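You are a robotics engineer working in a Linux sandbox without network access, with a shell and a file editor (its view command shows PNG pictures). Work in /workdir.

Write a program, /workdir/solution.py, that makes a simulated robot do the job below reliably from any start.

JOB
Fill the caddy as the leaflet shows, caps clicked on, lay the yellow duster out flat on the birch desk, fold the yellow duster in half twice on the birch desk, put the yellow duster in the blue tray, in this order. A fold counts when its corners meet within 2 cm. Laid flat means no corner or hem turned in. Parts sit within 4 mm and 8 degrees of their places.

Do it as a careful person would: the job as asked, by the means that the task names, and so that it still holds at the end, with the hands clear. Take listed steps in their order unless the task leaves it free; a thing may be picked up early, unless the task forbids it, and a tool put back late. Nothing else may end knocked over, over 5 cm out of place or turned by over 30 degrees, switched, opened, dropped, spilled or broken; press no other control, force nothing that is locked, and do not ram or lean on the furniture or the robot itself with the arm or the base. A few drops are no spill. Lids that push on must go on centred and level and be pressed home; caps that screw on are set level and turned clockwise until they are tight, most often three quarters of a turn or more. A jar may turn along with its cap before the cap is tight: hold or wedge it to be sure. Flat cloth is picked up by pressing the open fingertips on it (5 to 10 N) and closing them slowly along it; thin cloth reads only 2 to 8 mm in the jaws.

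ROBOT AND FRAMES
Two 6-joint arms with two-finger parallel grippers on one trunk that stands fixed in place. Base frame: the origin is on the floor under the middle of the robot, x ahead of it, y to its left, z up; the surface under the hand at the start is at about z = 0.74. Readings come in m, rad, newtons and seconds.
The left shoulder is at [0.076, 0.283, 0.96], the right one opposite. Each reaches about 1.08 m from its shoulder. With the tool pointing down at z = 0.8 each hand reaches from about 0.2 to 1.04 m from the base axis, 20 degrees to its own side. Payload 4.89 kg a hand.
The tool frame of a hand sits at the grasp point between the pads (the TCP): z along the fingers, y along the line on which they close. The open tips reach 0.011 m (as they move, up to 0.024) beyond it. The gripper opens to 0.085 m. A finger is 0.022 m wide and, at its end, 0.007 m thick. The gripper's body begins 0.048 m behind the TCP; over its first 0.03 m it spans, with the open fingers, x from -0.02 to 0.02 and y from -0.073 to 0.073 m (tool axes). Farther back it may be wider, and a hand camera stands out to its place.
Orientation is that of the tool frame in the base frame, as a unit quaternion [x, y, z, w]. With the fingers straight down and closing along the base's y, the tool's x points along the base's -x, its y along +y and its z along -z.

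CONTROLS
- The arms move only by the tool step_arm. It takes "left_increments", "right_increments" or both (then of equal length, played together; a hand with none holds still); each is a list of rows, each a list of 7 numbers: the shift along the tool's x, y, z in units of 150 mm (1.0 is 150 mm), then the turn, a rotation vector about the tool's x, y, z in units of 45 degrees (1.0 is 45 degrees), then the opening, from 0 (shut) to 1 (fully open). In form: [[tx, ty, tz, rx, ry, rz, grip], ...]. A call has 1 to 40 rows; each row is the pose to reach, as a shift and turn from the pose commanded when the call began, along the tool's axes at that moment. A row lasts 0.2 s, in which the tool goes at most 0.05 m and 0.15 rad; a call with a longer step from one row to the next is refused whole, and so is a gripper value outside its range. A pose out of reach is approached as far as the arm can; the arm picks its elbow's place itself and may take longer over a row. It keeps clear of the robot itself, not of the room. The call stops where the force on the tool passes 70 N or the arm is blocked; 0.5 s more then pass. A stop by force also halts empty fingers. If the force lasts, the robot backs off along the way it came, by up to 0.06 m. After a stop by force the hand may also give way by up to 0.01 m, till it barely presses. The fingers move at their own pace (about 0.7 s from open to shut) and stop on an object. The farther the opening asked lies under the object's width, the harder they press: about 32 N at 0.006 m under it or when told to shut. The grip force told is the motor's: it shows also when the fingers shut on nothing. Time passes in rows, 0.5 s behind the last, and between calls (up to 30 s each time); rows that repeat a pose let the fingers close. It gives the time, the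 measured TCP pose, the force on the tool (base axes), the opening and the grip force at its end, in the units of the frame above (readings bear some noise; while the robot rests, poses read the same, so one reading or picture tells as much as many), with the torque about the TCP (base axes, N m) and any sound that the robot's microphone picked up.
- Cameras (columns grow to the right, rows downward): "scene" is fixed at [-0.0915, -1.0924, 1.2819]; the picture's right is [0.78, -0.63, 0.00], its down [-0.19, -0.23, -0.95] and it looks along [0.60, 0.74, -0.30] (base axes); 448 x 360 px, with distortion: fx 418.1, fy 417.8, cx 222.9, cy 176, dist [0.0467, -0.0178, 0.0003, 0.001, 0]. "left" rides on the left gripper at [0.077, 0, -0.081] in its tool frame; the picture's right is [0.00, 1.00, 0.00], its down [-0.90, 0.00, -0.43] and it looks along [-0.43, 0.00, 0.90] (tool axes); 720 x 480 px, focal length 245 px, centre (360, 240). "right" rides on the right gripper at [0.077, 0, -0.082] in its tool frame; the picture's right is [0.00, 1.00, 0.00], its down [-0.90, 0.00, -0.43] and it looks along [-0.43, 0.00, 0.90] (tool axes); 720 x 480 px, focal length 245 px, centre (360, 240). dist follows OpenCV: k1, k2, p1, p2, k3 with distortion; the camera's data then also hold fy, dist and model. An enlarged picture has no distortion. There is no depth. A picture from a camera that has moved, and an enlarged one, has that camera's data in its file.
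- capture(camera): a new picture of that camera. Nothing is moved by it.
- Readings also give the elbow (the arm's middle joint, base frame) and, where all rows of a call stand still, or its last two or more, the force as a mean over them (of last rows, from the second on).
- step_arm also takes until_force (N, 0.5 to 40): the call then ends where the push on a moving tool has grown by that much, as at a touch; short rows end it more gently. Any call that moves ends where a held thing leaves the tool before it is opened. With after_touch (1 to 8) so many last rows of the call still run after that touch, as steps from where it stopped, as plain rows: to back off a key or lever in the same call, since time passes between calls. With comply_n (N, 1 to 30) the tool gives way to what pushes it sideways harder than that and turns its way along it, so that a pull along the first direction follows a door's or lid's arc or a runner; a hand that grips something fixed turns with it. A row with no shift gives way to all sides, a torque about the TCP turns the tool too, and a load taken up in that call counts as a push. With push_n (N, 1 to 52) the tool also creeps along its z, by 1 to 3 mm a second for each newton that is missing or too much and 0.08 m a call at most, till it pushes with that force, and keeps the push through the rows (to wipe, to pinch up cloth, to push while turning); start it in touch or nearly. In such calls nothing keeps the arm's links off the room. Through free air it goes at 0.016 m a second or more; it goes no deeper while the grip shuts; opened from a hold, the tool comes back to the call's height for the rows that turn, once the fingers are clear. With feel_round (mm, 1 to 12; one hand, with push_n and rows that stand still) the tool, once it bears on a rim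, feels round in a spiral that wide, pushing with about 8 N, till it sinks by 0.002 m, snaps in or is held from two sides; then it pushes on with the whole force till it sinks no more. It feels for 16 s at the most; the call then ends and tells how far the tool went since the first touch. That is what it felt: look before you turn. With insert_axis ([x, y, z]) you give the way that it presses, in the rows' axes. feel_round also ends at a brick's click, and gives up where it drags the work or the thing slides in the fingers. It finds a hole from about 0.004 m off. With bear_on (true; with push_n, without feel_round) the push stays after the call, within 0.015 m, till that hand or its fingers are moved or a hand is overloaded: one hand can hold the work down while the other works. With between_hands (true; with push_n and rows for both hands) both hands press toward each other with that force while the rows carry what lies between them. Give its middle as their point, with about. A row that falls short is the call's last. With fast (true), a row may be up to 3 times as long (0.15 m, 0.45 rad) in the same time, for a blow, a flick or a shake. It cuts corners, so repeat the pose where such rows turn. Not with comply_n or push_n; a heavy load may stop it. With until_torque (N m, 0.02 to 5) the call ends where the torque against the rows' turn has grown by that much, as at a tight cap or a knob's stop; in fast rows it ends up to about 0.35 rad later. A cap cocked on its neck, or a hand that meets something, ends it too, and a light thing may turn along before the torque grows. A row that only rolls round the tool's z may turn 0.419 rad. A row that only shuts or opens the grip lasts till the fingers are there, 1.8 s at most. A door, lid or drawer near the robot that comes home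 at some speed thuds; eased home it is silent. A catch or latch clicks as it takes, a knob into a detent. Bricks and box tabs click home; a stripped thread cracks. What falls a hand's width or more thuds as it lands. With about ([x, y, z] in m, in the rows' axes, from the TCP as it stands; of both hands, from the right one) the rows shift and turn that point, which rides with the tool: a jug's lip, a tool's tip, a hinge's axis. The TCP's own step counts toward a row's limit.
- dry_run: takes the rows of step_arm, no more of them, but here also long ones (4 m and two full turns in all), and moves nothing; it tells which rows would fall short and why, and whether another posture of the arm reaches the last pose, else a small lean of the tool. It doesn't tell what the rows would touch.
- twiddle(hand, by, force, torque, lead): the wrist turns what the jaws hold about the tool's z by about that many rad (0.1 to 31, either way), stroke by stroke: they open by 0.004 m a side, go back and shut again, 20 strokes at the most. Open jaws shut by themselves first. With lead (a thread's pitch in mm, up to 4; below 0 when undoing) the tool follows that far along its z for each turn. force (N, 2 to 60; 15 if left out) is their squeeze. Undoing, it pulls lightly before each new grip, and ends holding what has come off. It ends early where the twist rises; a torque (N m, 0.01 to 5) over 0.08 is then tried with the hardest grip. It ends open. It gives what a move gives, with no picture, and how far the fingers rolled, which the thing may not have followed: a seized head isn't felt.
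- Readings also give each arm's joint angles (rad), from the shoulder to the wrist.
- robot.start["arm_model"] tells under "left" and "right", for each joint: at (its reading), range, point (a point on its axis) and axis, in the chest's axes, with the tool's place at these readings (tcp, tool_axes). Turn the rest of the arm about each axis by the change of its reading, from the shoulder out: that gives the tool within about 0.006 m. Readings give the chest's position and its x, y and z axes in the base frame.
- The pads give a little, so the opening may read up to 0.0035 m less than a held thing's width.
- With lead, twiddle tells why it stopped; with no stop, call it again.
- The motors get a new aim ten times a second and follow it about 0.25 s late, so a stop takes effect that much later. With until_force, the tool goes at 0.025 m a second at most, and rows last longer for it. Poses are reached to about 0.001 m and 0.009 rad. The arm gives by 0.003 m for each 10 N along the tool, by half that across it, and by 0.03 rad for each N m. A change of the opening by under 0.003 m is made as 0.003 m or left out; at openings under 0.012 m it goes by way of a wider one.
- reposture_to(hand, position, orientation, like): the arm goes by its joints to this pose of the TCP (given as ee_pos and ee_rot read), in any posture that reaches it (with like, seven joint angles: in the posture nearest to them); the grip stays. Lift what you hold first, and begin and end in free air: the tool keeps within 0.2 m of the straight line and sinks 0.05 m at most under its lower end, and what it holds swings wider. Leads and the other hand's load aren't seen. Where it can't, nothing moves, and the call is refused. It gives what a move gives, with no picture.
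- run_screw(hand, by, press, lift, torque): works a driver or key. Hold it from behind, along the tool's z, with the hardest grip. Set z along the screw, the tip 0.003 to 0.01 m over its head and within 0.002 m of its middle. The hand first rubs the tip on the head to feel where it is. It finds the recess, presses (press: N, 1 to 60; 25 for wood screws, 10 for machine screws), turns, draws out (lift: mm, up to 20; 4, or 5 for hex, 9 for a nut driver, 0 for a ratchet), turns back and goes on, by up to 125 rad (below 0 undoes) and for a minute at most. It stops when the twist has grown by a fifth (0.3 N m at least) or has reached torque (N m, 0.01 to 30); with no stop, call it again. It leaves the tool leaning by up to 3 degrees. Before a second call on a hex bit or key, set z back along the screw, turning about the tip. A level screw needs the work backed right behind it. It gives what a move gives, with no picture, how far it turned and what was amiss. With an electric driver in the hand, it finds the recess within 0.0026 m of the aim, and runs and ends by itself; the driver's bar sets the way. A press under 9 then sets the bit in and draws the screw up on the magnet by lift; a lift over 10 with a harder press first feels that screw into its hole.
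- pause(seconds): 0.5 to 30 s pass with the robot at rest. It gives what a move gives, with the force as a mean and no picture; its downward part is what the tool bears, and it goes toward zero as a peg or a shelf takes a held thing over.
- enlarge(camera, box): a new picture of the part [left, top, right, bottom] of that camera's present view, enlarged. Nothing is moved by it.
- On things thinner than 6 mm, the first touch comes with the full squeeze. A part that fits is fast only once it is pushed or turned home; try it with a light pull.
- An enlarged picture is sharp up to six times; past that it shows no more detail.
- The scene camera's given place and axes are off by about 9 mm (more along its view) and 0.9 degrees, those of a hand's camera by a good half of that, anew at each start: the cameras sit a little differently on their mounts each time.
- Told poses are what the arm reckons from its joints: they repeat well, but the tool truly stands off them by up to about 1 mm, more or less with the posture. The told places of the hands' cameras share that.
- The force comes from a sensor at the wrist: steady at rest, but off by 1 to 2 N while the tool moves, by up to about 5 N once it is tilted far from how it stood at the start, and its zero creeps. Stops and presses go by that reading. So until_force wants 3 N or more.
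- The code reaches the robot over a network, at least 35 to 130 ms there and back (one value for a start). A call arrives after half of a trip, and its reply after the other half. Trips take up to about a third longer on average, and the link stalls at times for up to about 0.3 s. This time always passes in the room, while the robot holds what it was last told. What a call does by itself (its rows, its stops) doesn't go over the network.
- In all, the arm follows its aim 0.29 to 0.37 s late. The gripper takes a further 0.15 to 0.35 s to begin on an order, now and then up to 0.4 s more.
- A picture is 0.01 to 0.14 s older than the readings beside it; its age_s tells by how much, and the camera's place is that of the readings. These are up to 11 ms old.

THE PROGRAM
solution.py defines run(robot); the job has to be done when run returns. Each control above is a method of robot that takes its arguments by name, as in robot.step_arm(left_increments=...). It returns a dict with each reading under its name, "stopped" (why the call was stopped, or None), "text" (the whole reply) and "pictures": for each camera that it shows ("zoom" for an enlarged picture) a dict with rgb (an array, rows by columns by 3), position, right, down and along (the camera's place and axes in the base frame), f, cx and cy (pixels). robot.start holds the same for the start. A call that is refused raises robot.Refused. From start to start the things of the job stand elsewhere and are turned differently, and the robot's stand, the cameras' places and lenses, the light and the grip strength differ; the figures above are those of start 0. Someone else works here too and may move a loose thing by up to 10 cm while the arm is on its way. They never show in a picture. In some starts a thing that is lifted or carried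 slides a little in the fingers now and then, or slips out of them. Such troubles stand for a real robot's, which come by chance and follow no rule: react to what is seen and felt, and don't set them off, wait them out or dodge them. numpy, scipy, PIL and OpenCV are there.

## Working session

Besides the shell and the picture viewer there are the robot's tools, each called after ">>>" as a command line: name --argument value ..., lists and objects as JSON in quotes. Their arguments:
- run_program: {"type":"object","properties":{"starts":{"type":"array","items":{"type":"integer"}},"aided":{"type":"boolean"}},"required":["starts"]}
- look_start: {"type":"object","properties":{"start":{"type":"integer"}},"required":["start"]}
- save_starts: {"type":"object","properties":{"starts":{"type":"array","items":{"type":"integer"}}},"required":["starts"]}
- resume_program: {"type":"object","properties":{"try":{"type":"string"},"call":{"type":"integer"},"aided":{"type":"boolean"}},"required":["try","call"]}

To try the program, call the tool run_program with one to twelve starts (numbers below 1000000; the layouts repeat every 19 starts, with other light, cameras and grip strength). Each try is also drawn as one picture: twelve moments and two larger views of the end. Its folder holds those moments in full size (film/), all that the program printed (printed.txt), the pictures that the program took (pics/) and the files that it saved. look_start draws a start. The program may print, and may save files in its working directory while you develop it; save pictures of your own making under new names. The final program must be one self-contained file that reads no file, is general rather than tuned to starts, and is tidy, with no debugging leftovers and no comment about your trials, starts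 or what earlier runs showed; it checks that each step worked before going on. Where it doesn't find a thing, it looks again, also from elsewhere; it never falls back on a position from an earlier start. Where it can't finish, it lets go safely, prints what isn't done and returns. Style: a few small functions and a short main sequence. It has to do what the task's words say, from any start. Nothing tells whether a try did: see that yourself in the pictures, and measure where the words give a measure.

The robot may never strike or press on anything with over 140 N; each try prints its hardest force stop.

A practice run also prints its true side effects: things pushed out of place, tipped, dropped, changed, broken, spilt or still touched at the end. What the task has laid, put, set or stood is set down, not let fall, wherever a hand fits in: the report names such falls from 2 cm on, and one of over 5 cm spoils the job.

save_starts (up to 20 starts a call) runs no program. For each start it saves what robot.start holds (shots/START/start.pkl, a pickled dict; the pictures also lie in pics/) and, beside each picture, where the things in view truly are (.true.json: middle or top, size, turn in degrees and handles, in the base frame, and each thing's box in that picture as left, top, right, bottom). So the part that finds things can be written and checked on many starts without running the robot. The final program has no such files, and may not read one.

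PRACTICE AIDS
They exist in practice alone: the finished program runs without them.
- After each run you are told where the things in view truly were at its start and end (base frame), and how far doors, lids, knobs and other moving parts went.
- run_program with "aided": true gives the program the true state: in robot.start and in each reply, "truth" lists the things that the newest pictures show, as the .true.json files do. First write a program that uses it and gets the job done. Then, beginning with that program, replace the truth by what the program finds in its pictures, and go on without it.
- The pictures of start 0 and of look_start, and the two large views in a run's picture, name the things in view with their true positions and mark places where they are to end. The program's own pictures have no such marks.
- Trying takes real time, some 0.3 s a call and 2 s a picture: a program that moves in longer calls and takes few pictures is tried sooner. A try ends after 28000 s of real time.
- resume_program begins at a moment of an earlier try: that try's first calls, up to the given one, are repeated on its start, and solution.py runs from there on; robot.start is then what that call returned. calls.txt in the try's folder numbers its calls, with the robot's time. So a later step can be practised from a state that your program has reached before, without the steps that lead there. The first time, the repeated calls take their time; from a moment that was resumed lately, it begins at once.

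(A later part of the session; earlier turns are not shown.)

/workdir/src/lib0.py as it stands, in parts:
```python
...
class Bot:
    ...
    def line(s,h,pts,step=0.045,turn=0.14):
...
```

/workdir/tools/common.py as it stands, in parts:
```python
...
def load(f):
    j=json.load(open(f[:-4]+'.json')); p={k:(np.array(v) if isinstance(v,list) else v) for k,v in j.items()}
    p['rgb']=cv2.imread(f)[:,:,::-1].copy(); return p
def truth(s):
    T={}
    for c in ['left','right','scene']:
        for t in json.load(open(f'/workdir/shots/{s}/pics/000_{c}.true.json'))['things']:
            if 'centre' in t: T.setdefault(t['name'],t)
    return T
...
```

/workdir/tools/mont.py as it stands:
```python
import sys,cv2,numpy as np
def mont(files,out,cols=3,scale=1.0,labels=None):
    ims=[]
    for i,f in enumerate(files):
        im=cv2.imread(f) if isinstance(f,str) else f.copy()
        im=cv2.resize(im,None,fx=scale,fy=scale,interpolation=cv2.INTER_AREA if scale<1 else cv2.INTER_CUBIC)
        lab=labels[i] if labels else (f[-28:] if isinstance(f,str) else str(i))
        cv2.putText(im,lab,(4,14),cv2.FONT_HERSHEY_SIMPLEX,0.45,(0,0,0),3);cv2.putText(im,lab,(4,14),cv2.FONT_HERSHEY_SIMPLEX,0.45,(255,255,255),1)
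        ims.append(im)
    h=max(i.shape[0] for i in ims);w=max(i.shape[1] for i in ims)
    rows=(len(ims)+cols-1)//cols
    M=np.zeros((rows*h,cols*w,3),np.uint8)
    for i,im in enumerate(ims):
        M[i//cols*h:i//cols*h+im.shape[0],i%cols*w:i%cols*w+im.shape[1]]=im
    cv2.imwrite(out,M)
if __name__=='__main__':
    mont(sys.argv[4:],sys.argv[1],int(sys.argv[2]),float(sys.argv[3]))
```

```bash
cd /workdir && cat src/g_cloth.py
```

```text
# ---------------------------------------------------------------- the duster

SIDE = 0.35
PINCH = 0.03
TOUCH = DESK + 0.026


@dataclass
class Tip:
    """A point of the duster's outline that juts out, and the straight edges that leave it."""
    place: np.ndarray
    inward: np.ndarray
    angle: float
    edges: list
    corner: float = 0.0


@dataclass
class Grip:
    place: np.ndarray
    inward: np.ndarray


def cloth_outline(view):
    """The duster's outline on the desk, anticlockwise, with a point every 2 mm."""
    mask = cv2.morphologyEx(view.mask("yellow").astype(np.uint8), cv2.MORPH_CLOSE, np.ones((5, 5)))
    contours = cv2.findContours(mask, cv2.RETR_EXTERNAL, cv2.CHAIN_APPROX_NONE)[0]
    if not contours:
        return None
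    points = view.on_plane(max(contours, key=cv2.contourArea)[:, 0] + 0.5, DESK + 0.002)
    points = ndimage.gaussian_filter1d(points, 1.0, axis=0, mode="wrap")[::1 if area(points) > 0 else -1]
    closed = np.vstack([points, points[:1]])
    along = np.r_[0, np.cumsum(norm(np.diff(closed, axis=0)))]
    return np.transpose([np.interp(np.arange(0, along[-1], 0.002), along, column) for column in closed.T])


def area(outline):
    return cv2.contourArea(outline[:, :2].astype(np.float32), True)


def straight_run(points):
    """How far the points go on nearly straight from the first: the index of the last of them."""
    for count in range(6, len(points) // 2):
        chord = points[count] - points[0]
        if abs(np.cross(unit(chord), points[:count] - points[0])[:, 2]).max() > 0.003 + 0.03 * norm(chord):
            break
    return int(((points[:count] - points[0]) @ unit(points[count * 2 // 3] - points[0])).argmax())


def tips_of(outline):
    ahead, behind = (unit(np.roll(outline, k, 0) - outline) for k in (-14, 14))
    angles = np.arctan2(np.cross(ahead, behind)[:, 2], (ahead * behind).sum(1)) % (2 * np.pi)
    tips = []
    for k in np.flatnonzero((angles == ndimage.minimum_filter1d(angles, 21, mode="wrap")) & (angles < 2.6)):
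        ways = np.roll(outline, -k, 0), np.roll(outline, -k - 1, 0)[::-1]
        edges = [way[:straight_run(way) + 1] for way in ways]
        first, second = (unit(edge[min(len(edge) - 1, 25)] - edge[min(len(edge) - 2, 3)]) for edge in edges)
        angle = np.arccos(first @ second)
        corner = np.exp(-((angle - np.pi / 2) / 0.2) ** 2) * min(1, min(map(len, edges)) / 30)
        tips.append(Tip(outline[k], unit(ahead[k] + behind[k]), angle, edges, corner))
    return tips


def pairs_of(outline, tips):
    """Pairs of grips, the most promising first: the two ends of a hem, a corner and its hem, a corner and any tip."""
    pairs = []
    for tip in tips:
        first = Grip(tip.place + 0.027 * tip.inward, tip.inward)
        for edge, sense in zip(tip.edges, (1, -1)):
            end = min(tips, key=lambda other: norm(other.place - edge[-1]))
            if norm(end.place - edge[-1]) < 0.025:
                edge = edge[:norm(edge - end.place).argmin() + 1]
            length, along = norm(edge[-1] - edge[0]), unit(edge[-1] - edge[max(0, len(edge) - 30)])
            across = sense * np.cross(UP, along)
            if abs(length - SIDE) < 0.025 and end.angle < 2.0:
                inward = unit(unit(across - along) + end.inward)
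                pairs.append((2 * tip.corner + end.corner + 0.5, "hem", first, Grip(edge[-1] + 0.027 * inward, inward)))
            elif 0.17 < length < SIDE:
                pairs.append((2 * tip.corner + length, "part", first, Grip(edge[-1] - 0.015 * along + 0.024 * across, across)))
        for other in tips:
            if 0.2 < norm(other.place - tip.place) < 0.42:
                diagonal = unit(other.place - tip.place) @ tip.inward > 0.985
                pairs.append((1.5 * tip.corner - 0.4 - 0.5 * diagonal, "any", first, Grip(other.place + 0.027 * other.inward, other.inward)))
    return sorted(pairs, key=lambda pair: -pair[0])


def swung(poses, middle, z, yaw, width=None):
    """The two hands moved as one, so that the line between them has this middle, height and yaw from the y axis."""
    line = (poses["left"] - poses["right"])[:3] * (1, 1, 0)
    turn, half = yaw - wrap(heading(line) - np.pi / 2), (width or norm(line)) / 2 * towards(yaw + np.pi / 2)
    return {hand: pose(np.r_[middle[:2], z] + SIDES[hand] * half, poses[hand][YAW] + turn, poses[hand][GAP]) for hand in SIDES}


def apart(poses):
    """The gap between the two hands and their cameras, seen from above."""
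    left, right = ([p[:3], p[:3] + 0.065 * attitude(p).apply([1, 0, 0])] for p in poses.values())
    return min(norm((a - b)[:2]) for a in left for b in right) - 0.125


def hands_for(first, second, end_yaw):
    """Poses of the two hands at two grips, from which they can swing to `end_yaw`; None if there are none."""
    options = []
    for grips in ((first, second), (second, first)):
        line = grips[0].place - grips[1].place
        turn, choices = wrap(heading(line) - np.pi / 2), []
        for hand, grip, other in zip(SIDES, grips, grips[::-1]):
            yaws = (heading(grip.inward) + np.pi / 2) % np.pi + np.pi * np.arange(-2, 2)
            swing = -SIDES[hand] * 0.35
            yaws = [y for y in yaws if reaches(hand, pose((*grip.place[:2], 0.82), y)) and abs(y + end_yaw - turn - swing) < 2.55]
            choices.append([pose((*grip.place[:2], TOUCH + 0.003), y, PINCH) for y in yaws])
            forward = unit((grip.place - (0.06, 0.42 * SIDES[hand], 0)) * (1, 1, 0))
            offset = other.place - grip.place
            if offset @ forward < 0.08 and -SIDES[hand] * np.cross(forward, offset)[2] < 0.11 + 0.05 * (offset @ forward < -0.05):
                choices[-1] = []
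        for left in choices[0]:
            for right in choices[1]:
                poses = {"left": left, "right": right}
                if abs(turn) < 1.75 and apart(poses) > 0:
                    options.append((min(apart(poses), 0.06) - 0.1 * abs(turn) - 0.003 * (abs(left[YAW]) + abs(right[YAW])), poses, grips))
    return max(options, key=lambda option: option[0])[1:] if options else None


def together(arms, steps, **options):
    return arms.move(**{hand: [step[hand] for step in steps] for hand in steps[0]}, **options)


def pinch(arms, poses, shifts):
    """Press the open fingertips on the cloth and close them slowly, each hand shifting by its shift. True if all hold."""
    poses = dict(poses)
    for attempt in range(3):
        if not together(arms, [{h: but(p, z=0.82) for h, p in poses.items()}, poses]):
            return False
        start = {hand: arms.aim[hand] for hand in poses}
        together(arms, [{h: but(p, shifts[h] * p[GAP] / 2 * part, gap=p[GAP] * (1 - part)) for h, p in start.items()}
                        for part in (0, 0, *np.linspace(0, 1, 9), 1)], push_n=8)
        together(arms, [{hand: but(arms.aim[hand], 0.006 * UP) for hand in poses}])
        log('PINCH', attempt, [(h[0], arms.now[h + '_opening'], arms.now[h + '_grasp_force']) for h in poses])  # dev
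        poses = {h: but(p, 0.006 * shifts[h], gap=p[GAP] + 0.008) for h, p in poses.items() if arms.now[h + "_opening"] < 0.0014}
        if not poses:
            return True
    return False


def let_go(arms, hands, sweeps=None):
    """Open just over the cloth, stroke the pinched pleat out along the sweep, and rise."""
    here = {hand: arms.aim[hand] for hand in hands}
    sweeps = sweeps or {hand: np.zeros(3) for hand in hands}
    together(arms, [{h: but(p, sweeps[h] * part, gap=gap) for h, p in here.items()}
                    for part, gap in ((0.1, 0.014), (0.2, 0.028), (0.3, 0.04), (0.5, 0.04), (0.75, 0.04), (1, 0.04))]
             + [{h: but(p, sweeps[h], z=0.84, gap=0.04) for h, p in here.items()}])


def look_down(arms, middle):
    together(arms, [{hand: but(arms.aim[hand], z=max(arms.aim[hand][Z], 0.84)) for hand in SIDES},
                    {"left": pose((middle[0] - 0.02, middle[1], 1.14)), "right": pose((0.5, middle[1] - 0.4, 1.0), gap=PINCH)}])
    return arms.look([135, 0, 585, 300])


def free_square(arms):
    """The middle of the clearest patch of desk on which the open duster is within reach."""
    look_down(arms, (0.64, 0.05))
    view = arms.look()
    grid = np.stack(np.meshgrid(np.arange(0.3, 1.0, 0.005), np.arange(-0.45, 0.6, 0.005), [DESK], indexing="ij"), -1)[:, :, 0]
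    free = ndimage.binary_closing(view.shows("birch", grid) + view.shows("yellow", grid) > 0, np.ones((3, 3))) | (grid[..., 0] > 0.82)
    room = ndimage.distance_transform_cdt(free) * 0.005
    within = (grid[..., 0] < 0.655) & (abs(grid[..., 1] - 0.05) < 0.15)
    best = np.argmax(np.where(within, ndimage.uniform_filter(room, 5) - 0.1 * abs(grid[..., 0] - 0.64), -1))
    log('square', r3(grid.reshape(-1, 3)[best]), room.flat[best])  # dev
    return grid.reshape(-1, 3)[best]


def trail_out(arms, tips, middle):
    """Lift the duster by one tip and trail it over the desk, so that its lowest corner comes to lie alone."""
    tips = [t for t in tips if reaches("left", pose((*t.place[:2], 0.84)))] or tips
    tip = max(tips, key=lambda t: t.corner + 0.3 * RANDOM.random() - 0.2 * t.angle)
    yaw = heading(tip.inward) % np.pi - np.pi / 2
    start = pose((*(tip.place + 0.03 * tip.inward)[:2], TOUCH + 0.004), yaw, 0.04)
    arms.move(left=[but(start, z=0.9)])
    if pinch(arms, {"left": start}, {"left": tip.inward}):
        y = middle[1]
        way = ((0.34, y - 0.13, 1.16), (0.34, y - 0.13, 1.05), (middle[0], y - 0.12, 0.81), (middle[0] + 0.16, y + 0.14, TOUCH + 0.012))
        arms.move(left=[but(arms.aim["left"], z=0.92)] + [pose(place, 0.0, 0.0) for place in way])
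    let_go(arms, ["left"])
    return towards(0.9)


def spread(arms, poses, grips, kind, middle, yaw):
    """Lift the duster by two grips, let it hang free in front of the desk and draw it onto the desk."""
    together(arms, [{hand: but(poses[hand], z=0.88) for hand in SIDES}])
    if not pinch(arms, poses, {hand: grip.inward for hand, grip in zip(SIDES, grips)}):
        return let_go(arms, SIDES)
    held = dict(arms.aim)
    centre, turn = (held["left"] + held["right"])[:2] / 2, wrap(heading(held["left"] - held["right"]) - np.pi / 2)
    front = np.array([0.35, middle[1] - 0.15 * yaw])
    together(arms, [swung(held, centre, 0.82, turn)] + [swung(held, centre + (front - centre) * part, 0.84 + 0.3 * min(1, 1.4 * part),
                                                              turn * (1 - part)) for part in (0.25, 0.5, 0.75, 1)])
    width = norm(arms.aim["left"][:2] - arms.aim["right"][:2])
    if kind == "any":
        together(arms, [swung(held, front, 1.14, 0, min(0.44, width + 0.12))], step=0.004, until_force=3)
        width = norm(arms.aim["left"][:2] - arms.aim["right"][:2]) - 0.006
    log('HANG', kind, round(width, 3), [(arms.now[h + '_opening'], arms.now[h + '_grasp_force'], arms.now[h + '_contact_force']) for h in SIDES], true('yellow duster') and true('yellow duster')['own_corners'])  # dev
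    end = middle[:2] + (SIDE / 2 - 0.022 - abs(np.sin(yaw)) * width / 4, 0)
    together(arms, [swung(held, front, 1.07, 0, width), swung(held, end - 0.1 * towards(yaw)[:2], 0.82, yaw, width),
                    swung(held, end, TOUCH + 0.005, yaw, width)])
    across = {h: SIDES[h] * towards(yaw + np.pi / 2) * abs(g.inward @ towards(turn + np.pi / 2)) for h, g in zip(SIDES, grips)}
    let_go(arms, SIDES, {h: 0.04 * unit(across[h] + towards(yaw) * abs(g.inward @ towards(turn))) for h, g in zip(SIDES, grips)})


def is_flat(outline, tips):
    return abs(area(outline)) > 0.96 * SIDE ** 2 and sum(tip.corner > 0.7 for tip in tips) == 4


def lay_flat(arms, middle, rounds=7):
    drawn = None
    for attempt in range(rounds + 1):
        view = look_down(arms, middle)
        outline = cloth_outline(view)
        tips = tips_of(outline)
        d = true('yellow duster'); log('LOOK', attempt, 'call', CALLS[0], 'area', round(area(outline) / SIDE ** 2, 3), d and (d['lies_open'], d['top_z'], d['own_corners']), [(r3(t.place[:2]), round(np.degrees(t.angle)), round(t.corner, 2)) for t in tips])  # dev
        snap(view, f'look{attempt}'); pickle.dump((View.mount, View.birch, middle), open('calib.pkl', 'wb'))  # dev
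        if is_flat(outline, tips) or attempt == rounds:
            return outline
        if drawn is not None:
            min(tips, key=lambda tip: tip.place @ drawn).corner += 0.4
        plan = None
        for worth, kind, first, second in pairs_of(outline, tips) if drawn is not None else []:
            on_left = 1 if (first.place - second.place)[1] > 0 else -1
            yaw = 0.0 if kind == "hem" else 0.3 * on_left
            plan = worth > 0.3 and hands_for(first, second, yaw)
            log('  pair', round(worth, 2), kind, r3(first.place[:2]), r3(second.place[:2]), bool(plan))  # dev
            if plan or worth <= 0.3:
                break
        if plan:
            snap(view, f'look{attempt}', lines=[(g.place - 0.015 * g.inward, g.place + 0.015 * g.inward) for g in plan[1]])  # dev
            spread(arms, *plan, kind, middle, yaw)
            drawn = towards(yaw)
        else:
            drawn = trail_out(arms, tips, middle)
```

```bash
cd /workdir && cat tools/common.py tools/looks.py tools/vis.py tools/t_find.py; grep -h "^LOOK" runs/009_start0/log.txt | cut -c1-420; for s in 0 1 2 3 4 6 7 8 10 12 16 17; do echo == $s; grep -hE "^(CADDY|PART|calibrate|square)" runs/009_start$s/log.txt | cut -c1-200; done
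```

```text
import json,cv2,numpy as np,glob,sys,pickle
sys.path.insert(0,'/workdir/tools')
from mont import mont
def load(f):
    j=json.load(open(f[:-4]+'.json')); p={k:(np.array(v) if isinstance(v,list) else v) for k,v in j.items()}
    p['rgb']=cv2.imread(f)[:,:,::-1].copy(); return p
def truth(s):
    T={}
    for c in ['left','right','scene']:
        for t in json.load(open(f'/workdir/shots/{s}/pics/000_{c}.true.json'))['things']:
            if 'centre' in t: T.setdefault(t['name'],t)
    return T
def survey005(s):
    F=sorted(glob.glob(f'/workdir/runs/005_start{s}/pics/*.png')); I=[i for i,f in enumerate(F) if f.endswith('left.png') and not f.endswith('000_left.png')][:3]
    return [[load(F[i+k]) for k in range(3)] for i in I]
import sys,glob,cv2,numpy as np
sys.path.insert(0,'/workdir/tools')
from mont import mont
run=sys.argv[1]; n=int(sys.argv[2]); ims=[];labs=[]
for s in sys.argv[3:]:
    for k in range(n):
        im=cv2.imread(f'/workdir/runs/{run}_start{s}/look{k}.jpg')
        ims.append(np.zeros((400,400,3),np.uint8) if im is None else im[60:460,160:560]); labs.append(f'{s}/{k}')
mont(ims,'/workdir/view/m.png',n,min(0.6,4.2/n),labs)
import sys; sys.path.insert(0,'/workdir/tools')
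from common import *
exec(''.join(open(f'/workdir/src/{n}.py').read() for n in ('a_head','b_view','c_models')))
NAMES={MISTER:'mister bottle',TUBE:'swab tube',BRUSH:'dusting brush',BLOWER:'air blower',BLUE_CAP:'mister cap',GREEN_CAP:'tube cap'}
def draw(view,things,col=(0,255,255)):
    im=np.clip(view.rgb[:,:,::-1],0,255).astype(np.uint8).copy()
    for t in things:
        s=sighted(t,view,[o for o in things if o is not t],0.001)
        if s:
            for u in view.project(s[1]): cv2.circle(im,tuple(u.astype(int)),0,col,-1)
    return im
PAL=dict(birch=(120,170,200),yellow=(0,255,255),red=(0,0,255),green=(0,200,0),blue=(255,0,0),white=(255,255,255),brown=(0,80,160),dark=(60,0,60))
def classes(view):
    im=np.full(view.rgb.shape,128,np.uint8)
    for k,c in PAL.items(): im[view.mask(k)>0]=c
    return im
def birch_of(v):
    g=np.stack(np.meshgrid(np.linspace(.48,.85,30),np.linspace(0,.6,30),[DESK]),-1).reshape(-1,3); u=v.project(g).astype(int)
    u=u[(u>=0).all(1)&(u[:,0]<720)&(u[:,1]<290)]
    return np.median(v.rgb[u[:,1],u[:,0]],0)
exec(open('/workdir/tools/vis.py').read())
import time
LOG=[]
def log(*a): LOG.append(' '.join(map(str,a)).replace('np.float64','').replace('np.float32',''))
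ims=[]
for s in map(int,sys.argv[1:]):
    S=survey005(s); View.mount=np.zeros(6); View.birch=birch_of(View(S[0][0])); T=truth(s); t0=time.time()
    V=[View(v[0]) for v in S]
    c=calibrate([View(v[1]) for v in S]); met=0
    if c is None: print(s,'FAIL',LOG[-4:]); continue
    print(s,'caddy',np.round((c.middle[:2]-T['cleaning caddy']['centre'][:2])*1e3,1),round(np.degrees(wrap(c.yaw-np.radians(T['cleaning caddy']['yaw']))),1),LOG[-1][-20:],round(time.time()-t0,1))
    O=[c]; [v.explain(c.hull(0.008),('dark','brown')) for v in V]
    for so in (BLOWER,MISTER,TUBE,BRUSH,BLUE_CAP,GREEN_CAP):
        p=find_part(so,V,O); t=T[NAMES[so]]
        if p is None: print('   MISSING',LOG[-1]); continue
        [v.explain(p.hull(0.002),{*so.paints,'dark'}-{None}) for v in V]; O.append(p); e=p.at(so.length/2)-t['centre']
        if norm(e)>0.007 or abs(np.degrees(p.tilt)-t['tilt'])>10: print('   ',np.round(e*1e3,1),t['tilt'],LOG[-1])
    ims.append(draw(V[1],O)[40:320,170:570])
mont(ims,'/workdir/view/m.png',4,1)
LOOK 0 call 32 area 0.212 (0.21, 0.808, [[0.677, 0.141, 0.741], [0.635, 0.211, 0.764], [0.811, 0.152, 0.744], [0.834, 0.077, 0.742]]) [([0.632, 0.101], 122, (0.0)), ([0.736, 0.089], 150, (0.0)), ([0.788, 0.072], 121, (0.0)), ([0.838, 0.086], 85, (0.2)), ([0.83, 0.129], 142, (0.0)), ([0.803, 0.218], 105, (0.1)), ([0.739, 0.255], 103, (0.18)), ([0.66, 0.218], 138, (0.0)), ([0.611, 0.172], 117, (0.0))]
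LOOK 1 call 40 area 0.53 (0.53, 0.775, [[0.55, 0.095, 0.744], [0.516, 0.014, 0.741], [0.86, 0.091, 0.741], [0.793, 0.251, 0.758]]) [([0.515, 0.017], 93, (0.94)), ([0.854, 0.092], 90, (1.0)), ([0.82, 0.29], 116, (0.0)), ([0.774, 0.307], 119, (0.0)), ([0.491, 0.155], 107, (0.11))]
LOOK 2 call 52 area 1.021 (0.99, 0.754, [[0.469, -0.021, 0.741], [0.82, -0.029, 0.741], [0.826, 0.319, 0.744], [0.487, 0.33, 0.754]]) [([0.468, -0.018], 91, (1.0)), ([0.816, -0.028], 103, (0.27)), ([0.825, 0.317], 101, (0.42)), ([0.485, 0.334], 97, (0.68))]
LOOK 3 call 61 area 0.926 (0.9, 0.755, [[0.781, -0.028, 0.743], [0.489, -0.008, 0.754], [0.505, 0.341, 0.741], [0.779, 0.32, 0.748]]) [([0.485, -0.01], 97, (0.69)), ([0.805, -0.028], 91, (0.99)), ([0.813, 0.329], 86, (0.86)), ([0.504, 0.34], 95, (0.8))]
LOOK 4 call 73 area 0.929 (0.9, 0.761, [[0.518, -0.078, 0.741], [0.794, -0.028, 0.743], [0.784, 0.313, 0.756], [0.476, 0.271, 0.748]]) [([0.516, -0.076], 90, (1.0)), ([0.824, -0.033], 85, (0.85)), ([0.796, 0.312], 98, (0.35)), ([0.475, 0.273], 104, (0.21))]
LOOK 5 call 85 area 0.902 (0.88, 0.754, [[0.796, -0.058, 0.743], [0.515, -0.045, 0.741], [0.514, 0.305, 0.741], [0.782, 0.289, 0.746]]) [([0.512, -0.042], 111, (0.02)), ([0.821, -0.059], 82, (0.63)), ([0.82, 0.299], 87, (0.93)), ([0.515, 0.305], 97, (0.7))]
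LOOK 6 call 97 area 0.917 (0.88, 0.757, [[0.79, -0.037, 0.748], [0.502, -0.013, 0.741], [0.515, 0.338, 0.741], [0.789, 0.308, 0.757]]) [([0.499, -0.009], 112, (0.01)), ([0.809, -0.037], 87, (0.41)), ([0.817, 0.313], 97, (0.72)), ([0.515, 0.337], 98, (0.64))]
== 0
calibrate 5 [ 5.0000e+00 -1.5000e+00 -2.8000e+00 -8.0000e-01 -4.1000e+00 -2.4000e+00
CADDY [0.745, 0.487, 0.774] -83.3 ([0.747, 0.487, 0.757], -83.0)
PART air blower [0.689, 0.5273, 0.7855] 57
PART mister bottle [0.4824, 0.4643, 0.8008] 0
PART swab tube [0.5595, 0.5336, 0.7947] 2
PART brush [0.5939, 0.4623, 0.8014] 0
PART mister cap [0.4748, 0.5304, 0.7607] 1
PART tube cap [0.4554, 0.4008, 0.7559] 21
square [0.64, 0.135, 0.74] 0.23
== 1
calibrate 5 [-4.0000e-01  4.5000e+00 -4.0000e+00  3.0000e-01  3.5000e+00  2.2000e+00
CADDY [0.797, 0.475, 0.774] -71.6 ([0.796, 0.475, 0.757], -72.0)
PART air blower [0.5381, 0.5724, 0.8045] 0
PART mister bottle [0.635, 0.561, 0.7999] 0
PART swab tube [0.6924, 0.5244, 0.7868] 3
PART brush [0.6583, 0.4696, 0.8005] 0
PART mister cap [0.6758, 0.427, 0.7594] 2
PART tube cap [0.5745, 0.3676, 0.7539] 23
square [0.65, 0.105, 0.74] 0.20500000000000002
== 2
calibrate 5 [ 2.6000e+00  2.9000e+00  6.3000e+00 -2.8000e+00  5.6000e+00  1.5000e+00
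CADDY [0.713, 0.376, 0.774] -91.1 ([0.714, 0.375, 0.757], -91.0)
PART air blower [0.5042, 0.2969, 0.805] 0
PART mister bottle [0.5525, 0.542, 0.7589] 90
PART swab tube [0.4745, 0.3653, 0.7603] 111
PART mister cap [0.4872, 0.4121, 0.7591] 0
square [0.64, 0.045, 0.74] 0.065
== 3
calibrate 5 [ 7.0000e+00  2.9000e+00  2.1000e+00  2.2000e+00  3.1000e+00  3.0000e-01
CADDY [0.74, 0.48, 0.774] -106.7 ([0.741, 0.479, 0.757], -107.0)
PART air blower [0.4615, 0.3158, 0.8058] 0
PART mister bottle [0.4472, 0.5878, 0.7638] 84
PART swab tube [0.5958, 0.4928, 0.7898] 2
PART mister cap [0.519, 0.4378, 0.7604] 0
PART tube cap [0.4651, 0.4085, 0.756] 1
square [0.64, 0.105, 0.74] 0.06
== 4
calibrate 5 [   -3.     -3.2   -18.4     5.8    10.8     4.    753.8   460.8 -1515.9] [0.48 1.19 2.3 ]
CADDY [0.754, 0.461, 0.774] -86.9 ([0.754, 0.46, 0.757], -87.0)
PART air blower [0.5029, 0.3271, 0.8062] 0
PART mister bottle [0.5818, 0.5136, 0.8018] 1
PART swab tube [0.5253, 0.4397, 0.7959] 1
PART brush [0.5953, 0.414, 0.802] 0
PART mister cap [0.4511, 0.4249, 0.7574] 16
PART tube cap [0.5097, 0.5237, 0.7563] 21
square [0.64, 0.085, 0.74] 0.23
== 6
calibrate 5 [-1.1000e+00  1.0800e+01 -2.3000e+00  7.0000e-01  7.7000e+00  3.3000e+00
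CADDY [0.757, 0.46, 0.774] 111.4 ([0.758, 0.46, 0.757], 112.0)
PART air blower [0.4727, 0.3113, 0.8056] 0
PART mister bottle [0.7019, 0.3692, 0.7595] 88
PART swab tube [0.5506, 0.5231, 0.7531] 82
PART brush [0.3934, 0.6636, 0.7433] 89
PART mister cap [0.529, 0.4456, 0.7598] 1
PART tube cap [0.4796, 0.3749, 0.7559] 2
square [0.625, 0.015, 0.74] 0.105
== 7
calibrate 5 [-6.8000e+00  9.0000e-01 -5.0000e+00  2.9000e+00  5.6000e+00  3.6000e+00
CADDY [0.777, 0.482, 0.774] 82.0 ([0.778, 0.483, 0.757], 82.0)
PART air blower [0.5064, 0.3532, 0.8058] 0
PART mister bottle [0.6321, 0.3506, 0.8033] 3
PART swab tube [0.5858, 0.3996, 0.7911] 3
PART brush [0.6288, 0.4174, 0.8017] 1
PART mister cap [0.6009, 0.4793, 0.7599] 1
PART tube cap [0.5268, 0.4586, 0.7568] 2
square [0.64, -0.02, 0.74] 0.155
== 8
calibrate 5 [   -4.2     7.1    -2.7    -2.6     7.6     4.2   739.7   423.7 -1725.8] [0.43 0.93 1.42]
CADDY [0.74, 0.424, 0.774] -98.9 ([0.741, 0.424, 0.757], -99.0)
PART air blower [0.504, 0.3453, 0.8044] 0
PART mister bottle [0.5903, 0.5023, 0.8012] 1
PART swab tube [0.5534, 0.4027, 0.7935] 1
PART brush [0.5956, 0.412, 0.8008] 0
PART mister cap [0.477, 0.5378, 0.7448] 18
PART tube cap [0.6444, 0.4192, 0.752] 17
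square [0.64, 0.055, 0.74] 0.23
== 10
calibrate 5 [    1.5    -2.3    -7.9   -10.1    -2.1    -1.1   795.1   318.4 -1058.5] [0.36 0.94 2.1 ]
CADDY [0.795, 0.318, 0.774] -60.6 ([0.795, 0.317, 0.757], -61.0)
PART air blower [0.5297, 0.2518, 0.8055] 1
PART mister bottle [0.6468, 0.2471, 0.8014] 0
PART swab tube [0.626, 0.3513, 0.7963] 1
PART brush [0.6463, 0.3133, 0.8015] 1
PART mister cap [0.6045, 0.399, 0.7602] 1
PART tube cap [0.5178, 0.4128, 0.7557] 18
square [0.65, -0.03, 0.74] 0.20500000000000002
== 12
calibrate 5 [   -1.9    -5.2    -9.8     3.1    -9.2    -2.3   734.5   440.5 -1166. ] [0.77 1.32 1.48]
CADDY [0.735, 0.44, 0.774] -66.8 ([0.735, 0.439, 0.757], -67.0)
PART air blower [0.5383, 0.4779, 0.8058] 1
PART mister bottle [0.5803, 0.3475, 0.8018] 0
PART swab tube [0.6004, 0.502, 0.7853] 1
PART brush [0.5742, 0.413, 0.8019] 0
PART mister cap [0.4933, 0.3257, 0.7601] 2
PART tube cap [0.4955, 0.3892, 0.7575] 3
square [0.64, 0.085, 0.74] 0.22
== 16
calibrate 5 [   4.3   -4.6   -7.3   -1.5   -2.1   -2.1  799.3  459.2 1258.7] [0.25 0.89 1.76]
CADDY [0.799, 0.459, 0.774] 72.1 ([0.799, 0.459, 0.757], 72.0)
PART air blower [0.5217, 0.2722, 0.8049] 0
PART mister bottle [0.6666, 0.4183, 0.8006] 1
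PART swab tube [0.5756, 0.4481, 0.7882] 1
PART brush [0.6467, 0.3621, 0.8011] 0
PART mister cap [0.4837, 0.4097, 0.752] 89
PART tube cap [0.6071, 0.3719, 0.7554] 2
square [0.65, -0.045, 0.74] 0.20500000000000002
== 17
calibrate 5 [-4.0000e-01  0.0000e+00 -1.5600e+01 -2.0000e-01  7.7000e+00  2.6000e+00
CADDY [0.708, 0.497, 0.774] 95.6 ([0.708, 0.496, 0.757], 96.0)
PART air blower [0.505, 0.3466, 0.804] 0
PART mister bottle [0.5968, 0.3469, 0.8022] 0
PART swab tube [0.5565, 0.4966, 0.7899] 3
PART brush [0.5974, 0.4125, 0.8009] 0
PART mister cap [0.453, 0.5266, 0.7461] 4
PART tube cap [0.4528, 0.4531, 0.7524] 16
square [0.65, 0.05, 0.74] 0.255
```

```bash
cd /workdir && python3 tools/looks.py 009 7 7 8 10 12 16 17; cat shots/0/pics/*left.true.json | python3 -c "
import json,sys
d=json.load(sys.stdin)
for t in (d if isinstance(d,list) else d.get('things',d)): print(t)
" | cut -c1-700
```

```text
{'name': 'cleaning caddy', 'centre': [0.747, 0.487, 0.757], 'size': [0.196, 0.06, 0.034], 'yaw': -83.0, 'tilt': 0, 'foot_top_z': [0.74, 0.774], 'box': [381, 267, 483, 309]}
{'name': 'mister bottle', 'centre': [0.485, 0.463, 0.799], 'size': [0.037, 0.037, 0.106], 'yaw': -169.0, 'tilt': 0, 'foot_top_z': [0.746, 0.852], 'box': [423, 142, 463, 175]}
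{'name': 'swab tube', 'centre': [0.562, 0.533, 0.786], 'size': [0.027, 0.027, 0.081], 'yaw': -172.0, 'tilt': 0, 'foot_top_z': [0.746, 0.827], 'box': [460, 193, 497, 222]}
{'name': 'dusting brush', 'centre': [0.597, 0.462, 0.802], 'size': [0.018, 0.018, 0.112], 'yaw': -90.0, 'tilt': 0, 'foot_top_z': [0.746, 0.858], 'box': [424, 219, 449, 250]}
{'name': 'air blower', 'centre': [0.691, 0.528, 0.784], 'size': [0.047, 0.047, 0.118], 'yaw': 111.0, 'tilt': 57, 'foot_top_z': [0.725, 0.843], 'box': [446, 241, 473, 296]}
{'name': 'mister cap', 'centre': [0.477, 0.529, 0.76], 'size': [0.026, 0.026, 0.028], 'yaw': -55.0, 'tilt': 0, 'foot_top_z': [0.746, 0.774], 'box': [467, 141, 491, 160]}
{'name': 'tube cap', 'centre': [0.458, 0.399, 0.755], 'size': [0.029, 0.029, 0.022], 'yaw': -103.0, 'tilt': 21, 'foot_top_z': [0.739, 0.772], 'box': [387, 125, 408, 148]}
{'name': 'yellow duster', 'centre': [0.721, 0.159, 0.758], 'corners': [[0.61, 0.173, 0.753], [0.637, 0.092, 0.757], [0.834, 0.077, 0.742], [0.784, 0.23, 0.749]], 'top_z': 0.808, 'own_corners': [[0.677, 0.141, 0.741], [0.635, 0.211, 0.764], [0.811, 0.152, 0.744], [0.834, 0.077, 0.742]], 'lies_open': 0.21, 'box': [223, 225, 316, 314]}
{'name': 'blue tray', 'top': [0.586, -0.22, 0.744], 'size': [0.246, 0.246], 'yaw': -91.0}
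{'name': 'blue tray', 'centre': [0.586, -0.22, 0.754], 'size': [0.252, 0.252, 0.028], 'yaw': -91.0, 'tilt': 0, 'foot_top_z': [0.74, 0.768], 'box': [0, 135, 144, 276]}
{'name': 'bottle board', 'centre': [0.549, 0.462, 0.754], 'size': [0.2, 0.17, 0.028], 'yaw': -90.0, 'tilt': 0, 'foot_top_z': [0.74, 0.768], 'box': [370, 140, 497, 237]}
```

View /workdir/view/m.png

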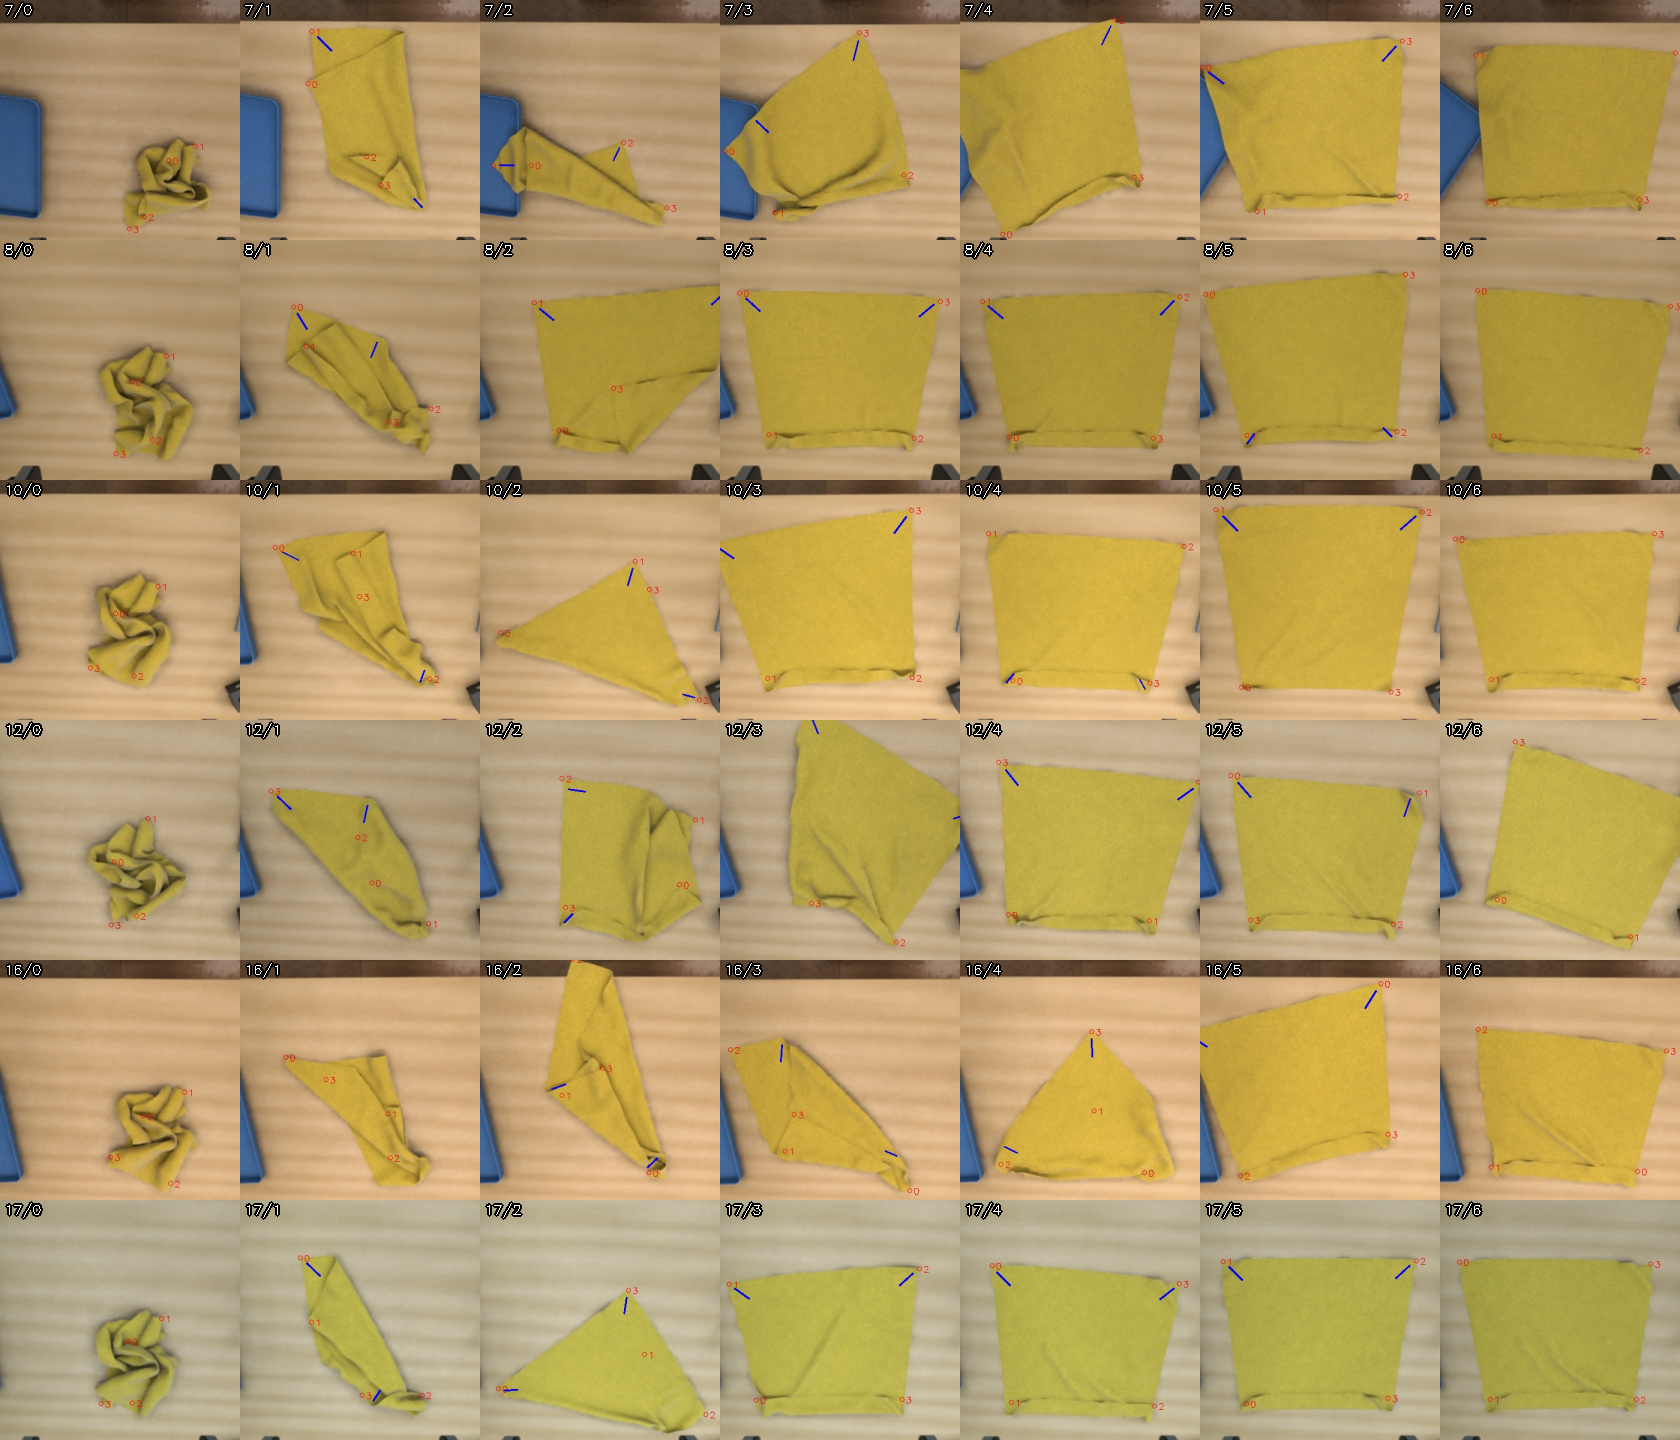

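```bash
cd /workdir && cat > tools/layouts.py <<'E'
import sys; sys.path.insert(0,'/workdir/tools')
from common import *
ims=[]
for s in range(19):
    T=truth(s); im=np.full((320,560,3),255,np.uint8); P=lambda p:(int((0.8-p[1])*400),int((1.15-p[0])*400))
    for y in np.arange(-0.6,0.81,0.1): cv2.line(im,P((0.3,y)),P((1.2,y)),(200,200,200) if abs(y)>0.01 else (0,0,0),1)
    for x in np.arange(0.4,1.11,0.1): cv2.line(im,P((x,-1)),P((x,1)),(200,200,200),1)
    for n,t in T.items():
        if 'size' in t:
            a=np.radians(t['yaw']); R=np.array([[np.cos(a),-np.sin(a)],[np.sin(a),np.cos(a)]]); h=np.array(t['size'][:2])/2
            cv2.polylines(im,[np.array([P(np.array(t['centre'][:2])+R@(h*k)) for k in ((1,1),(1,-1),(-1,-1),(-1,1))])],True,(255,0,0) if 'tray' in n else (0,0,0),2)
        elif 'corners' in t: cv2.polylines(im,[np.array([P(c) for c in t['corners']])],True,(0,200,200),2)
    if s==0: print(list(T))
    ims.append(im)
mont(ims,'/workdir/view/m.png',4,0.75,[str(s) for s in range(19)])
E
python3 tools/layouts.py; ls runs/009_start0 runs/009_start0/film | head -40; sed -n 1,200p runs/009_start0/log.txt | sed -n '/^LOOK 1/,/^LOOK 2/p' | cut -c1-260
```

```text
['cleaning caddy', 'mister bottle', 'swab tube', 'dusting brush', 'air blower', 'mister cap', 'tube cap', 'yellow duster', 'blue tray', 'bottle board']
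runs/009_start0:
calib.pkl
calls.txt
film
film.png
log.txt
look0.jpg
look1.jpg
look2.jpg
look3.jpg
look4.jpg
look5.jpg
look6.jpg
pics
printed.txt
solution.py

runs/009_start0/film:
00_0s.png
01_15s.png
02_41s.png
03_54s.png
04_77s.png
05_88s.png
06_108s.png
07_122s.png
08_146s.png
09_164s.png
10_194s.png
11_212s.png
LOOK 1 call 40 area 0.53 (0.53, 0.775, [[0.55, 0.095, 0.744], [0.516, 0.014, 0.741], [0.86, 0.091, 0.741], [0.793, 0.251, 0.758]]) [([0.515, 0.017], 93, (0.94)), ([0.854, 0.092], 90, (1.0)), ([0.82, 0.29], 116, (0.0)), ([0.774, 0.307], 119, (0.0)), ([0.491, 0.
  pair 4.18 hem [0.529, 0.04] [0.832, 0.107] True
  #41 t=80.8 re=326 l n=15 aim=[0.832, 0.107, 0.88, 0.0, 0.0, -2.174, 0.03] d=[-0.9, 1.2, -5.0] F=[0.8, -0.6, 0.2] op=0.03 gf=0.0 
  #41 t=80.8 re=326 r n=15 aim=[0.529, 0.04, 0.88, 0.0, 0.0, -0.555, 0.03] d=[-0.3, 0.2, 0.1] F=[-0.9, -0.6, 0.4] op=0.0304 gf=0.1 
  #42 t=82.3 re=331 l n=4 aim=[0.832, 0.107, 0.769, 0.0, 0.0, -2.174, 0.03] d=[-1.5, 0.8, -3.5] F=[-0.8, -0.6, 5.5] op=0.03 gf=0.3 
  #42 t=82.3 re=331 r n=4 aim=[0.529, 0.04, 0.769, 0.0, 0.0, -0.555, 0.03] d=[-0.5, 0.3, 0.2] F=[-0.5, -0.3, 0.3] op=0.0304 gf=0.0 
  #43 t=85.9 re=361 l n=12 aim=[0.82, 0.116, 0.769, 0.0, 0.0, -2.174, 0.0] d=[-0.4, 0.4, -3.0] F=[1.7, -2.1, 7.7] op=0.0016 gf=21.4 
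  #43 t=85.9 re=361 r n=12 aim=[0.537, 0.053, 0.769, 0.0, 0.0, -0.555, 0.0] d=[0.0, -0.4, -3.4] F=[-2.2, -1.4, 8.9] op=0.0024 gf=13.0 
  #44 t=86.8 re=368 l n=1 aim=[0.819, 0.116, 0.772, -0.002, -0.001, -2.174, 0.0] d=[-1.2, 0.4, -3.9] F=[1.6, -0.4, 0.2] op=0.0012 gf=20.9 
  #44 t=86.8 re=368 r n=1 aim=[0.537, 0.052, 0.772, 0.002, 0.001, -0.555, 0.0] d=[-0.2, 0.6, -3.9] F=[-0.8, -0.1, 0.5] op=0.0024 gf=12.7 
PINCH 0 [('l', 0.0012, 20.9), ('r', 0.0024, 12.7)]
  #45 t=88.3 re=379 l n=4 aim=[0.827, 0.111, 0.769, 0.0, 0.0, -2.174, 0.038] d=[-1.6, 0.4, -3.8] F=[0.7, 0.1, 0.5] op=0.0384 gf=0.1 
  #46 t=91.3 re=400 l n=12 aim=[0.812, 0.121, 0.769, 0.0, 0.0, -2.174, 0.0] d=[-0.2, -0.5, -3.0] F=[1.9, -3.0, 9.2] op=0.0024 gf=8.1 
  #47 t=92.2 re=406 l n=1 aim=[0.811, 0.121, 0.772, -0.003, -0.004, -2.174, 0.0] d=[-1.2, 1.3, -4.8] F=[0.0, -0.7, 0.0] op=0.0024 gf=8.4 
PINCH 1 [('l', 0.0024, 8.4)]
  #48 t=96.3 re=449 l n=17 aim=[0.35, 0.276, 1.14, 0.0, 0.0, -0.847, 0.0] d=[2.4, 0.3, -0.2] F=[0.6, -0.9, -0.4] op=0.0019 gf=7.4 
  #48 t=96.3 re=449 r n=17 aim=[0.35, -0.006, 1.14, 0.0, 0.0, 0.772, 0.0] d=[-0.2, 0.6, -3.3] F=[-0.1, 0.1, 0.1] op=0.0024 gf=13.2 
HANG hem 0.283 [(0.0019, 7.4, [0.6, -0.9, -0.4]), (0.0024, 13.2, [-0.1, 0.1, 0.1])] [[0.314, -0.03, 0.804], [0.361, -0.011, 1.098], [0.359, 0.297, 1.098], [0.299, 0.316, 0.816]]
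  #49 t=100.0 re=492 l n=15 aim=[0.793, 0.276, 0.771, 0.0, 0.0, -0.847, 0.0] d=[-1.7, 1.0, -3.8] F=[-0.8, -0.5, 3.1] op=0.0024 gf=7.4 
  #49 t=100.0 re=492 r n=15 aim=[0.793, -0.006, 0.771, 0.0, 0.0, 0.772, 0.0] d=[-1.3, 0.2, -3.2] F=[-0.8, 0.0, 0.8] op=0.0024 gf=12.8 
  #50 t=102.4 re=508 l n=8 aim=[0.823, 0.303, 0.84, 0.0, 0.0, -0.847, 0.04] d=[-0.5, 0.7, -4.2] F=[0.3, -0.4, -0.4] op=0.0396 gf=0.0 
  #50 t=102.4 re=508 r n=8 aim=[0.821, -0.035, 0.84, 0.0, 0.0, 0.772, 0.04] d=[-0.8, 1.1, -2.6] F=[-0.7, -0.3, 0.3] op=0.0404 gf=0.1 
  #51 t=105.2 re=514 l n=11 aim=[0.62, 0.135, 1.14, 0.0, 0.0, 0.0, 0.085] d=[2.4, -0.6, -3.3] F=[0.1, -0.5, -0.8] op=0.0848 gf=0.0 
  #51 t=105.2 re=514 r n=11 aim=[0.5, -0.265, 1.0, 0.0, 0.0, 0.0, 0.03] d=[-0.8, 0.9, -3.3] F=[-0.6, 0.4, 0.6] op=0.0304 gf=0.0 
LOOK 2 call 52 area 1.021 (0.99, 0.754, [[0.469, -0.021, 0.741], [0.82, -0.029, 0.741], [0.826, 0.319, 0.744], [0.487, 0.33, 0.754]]) [([0.468, -0.018], 91, (1.0)), ([0.816, -0.028], 103, (0.27)), ([0.825, 0.317], 101, (0.42)), ([0.485, 0.334], 97, (0.68))]
```

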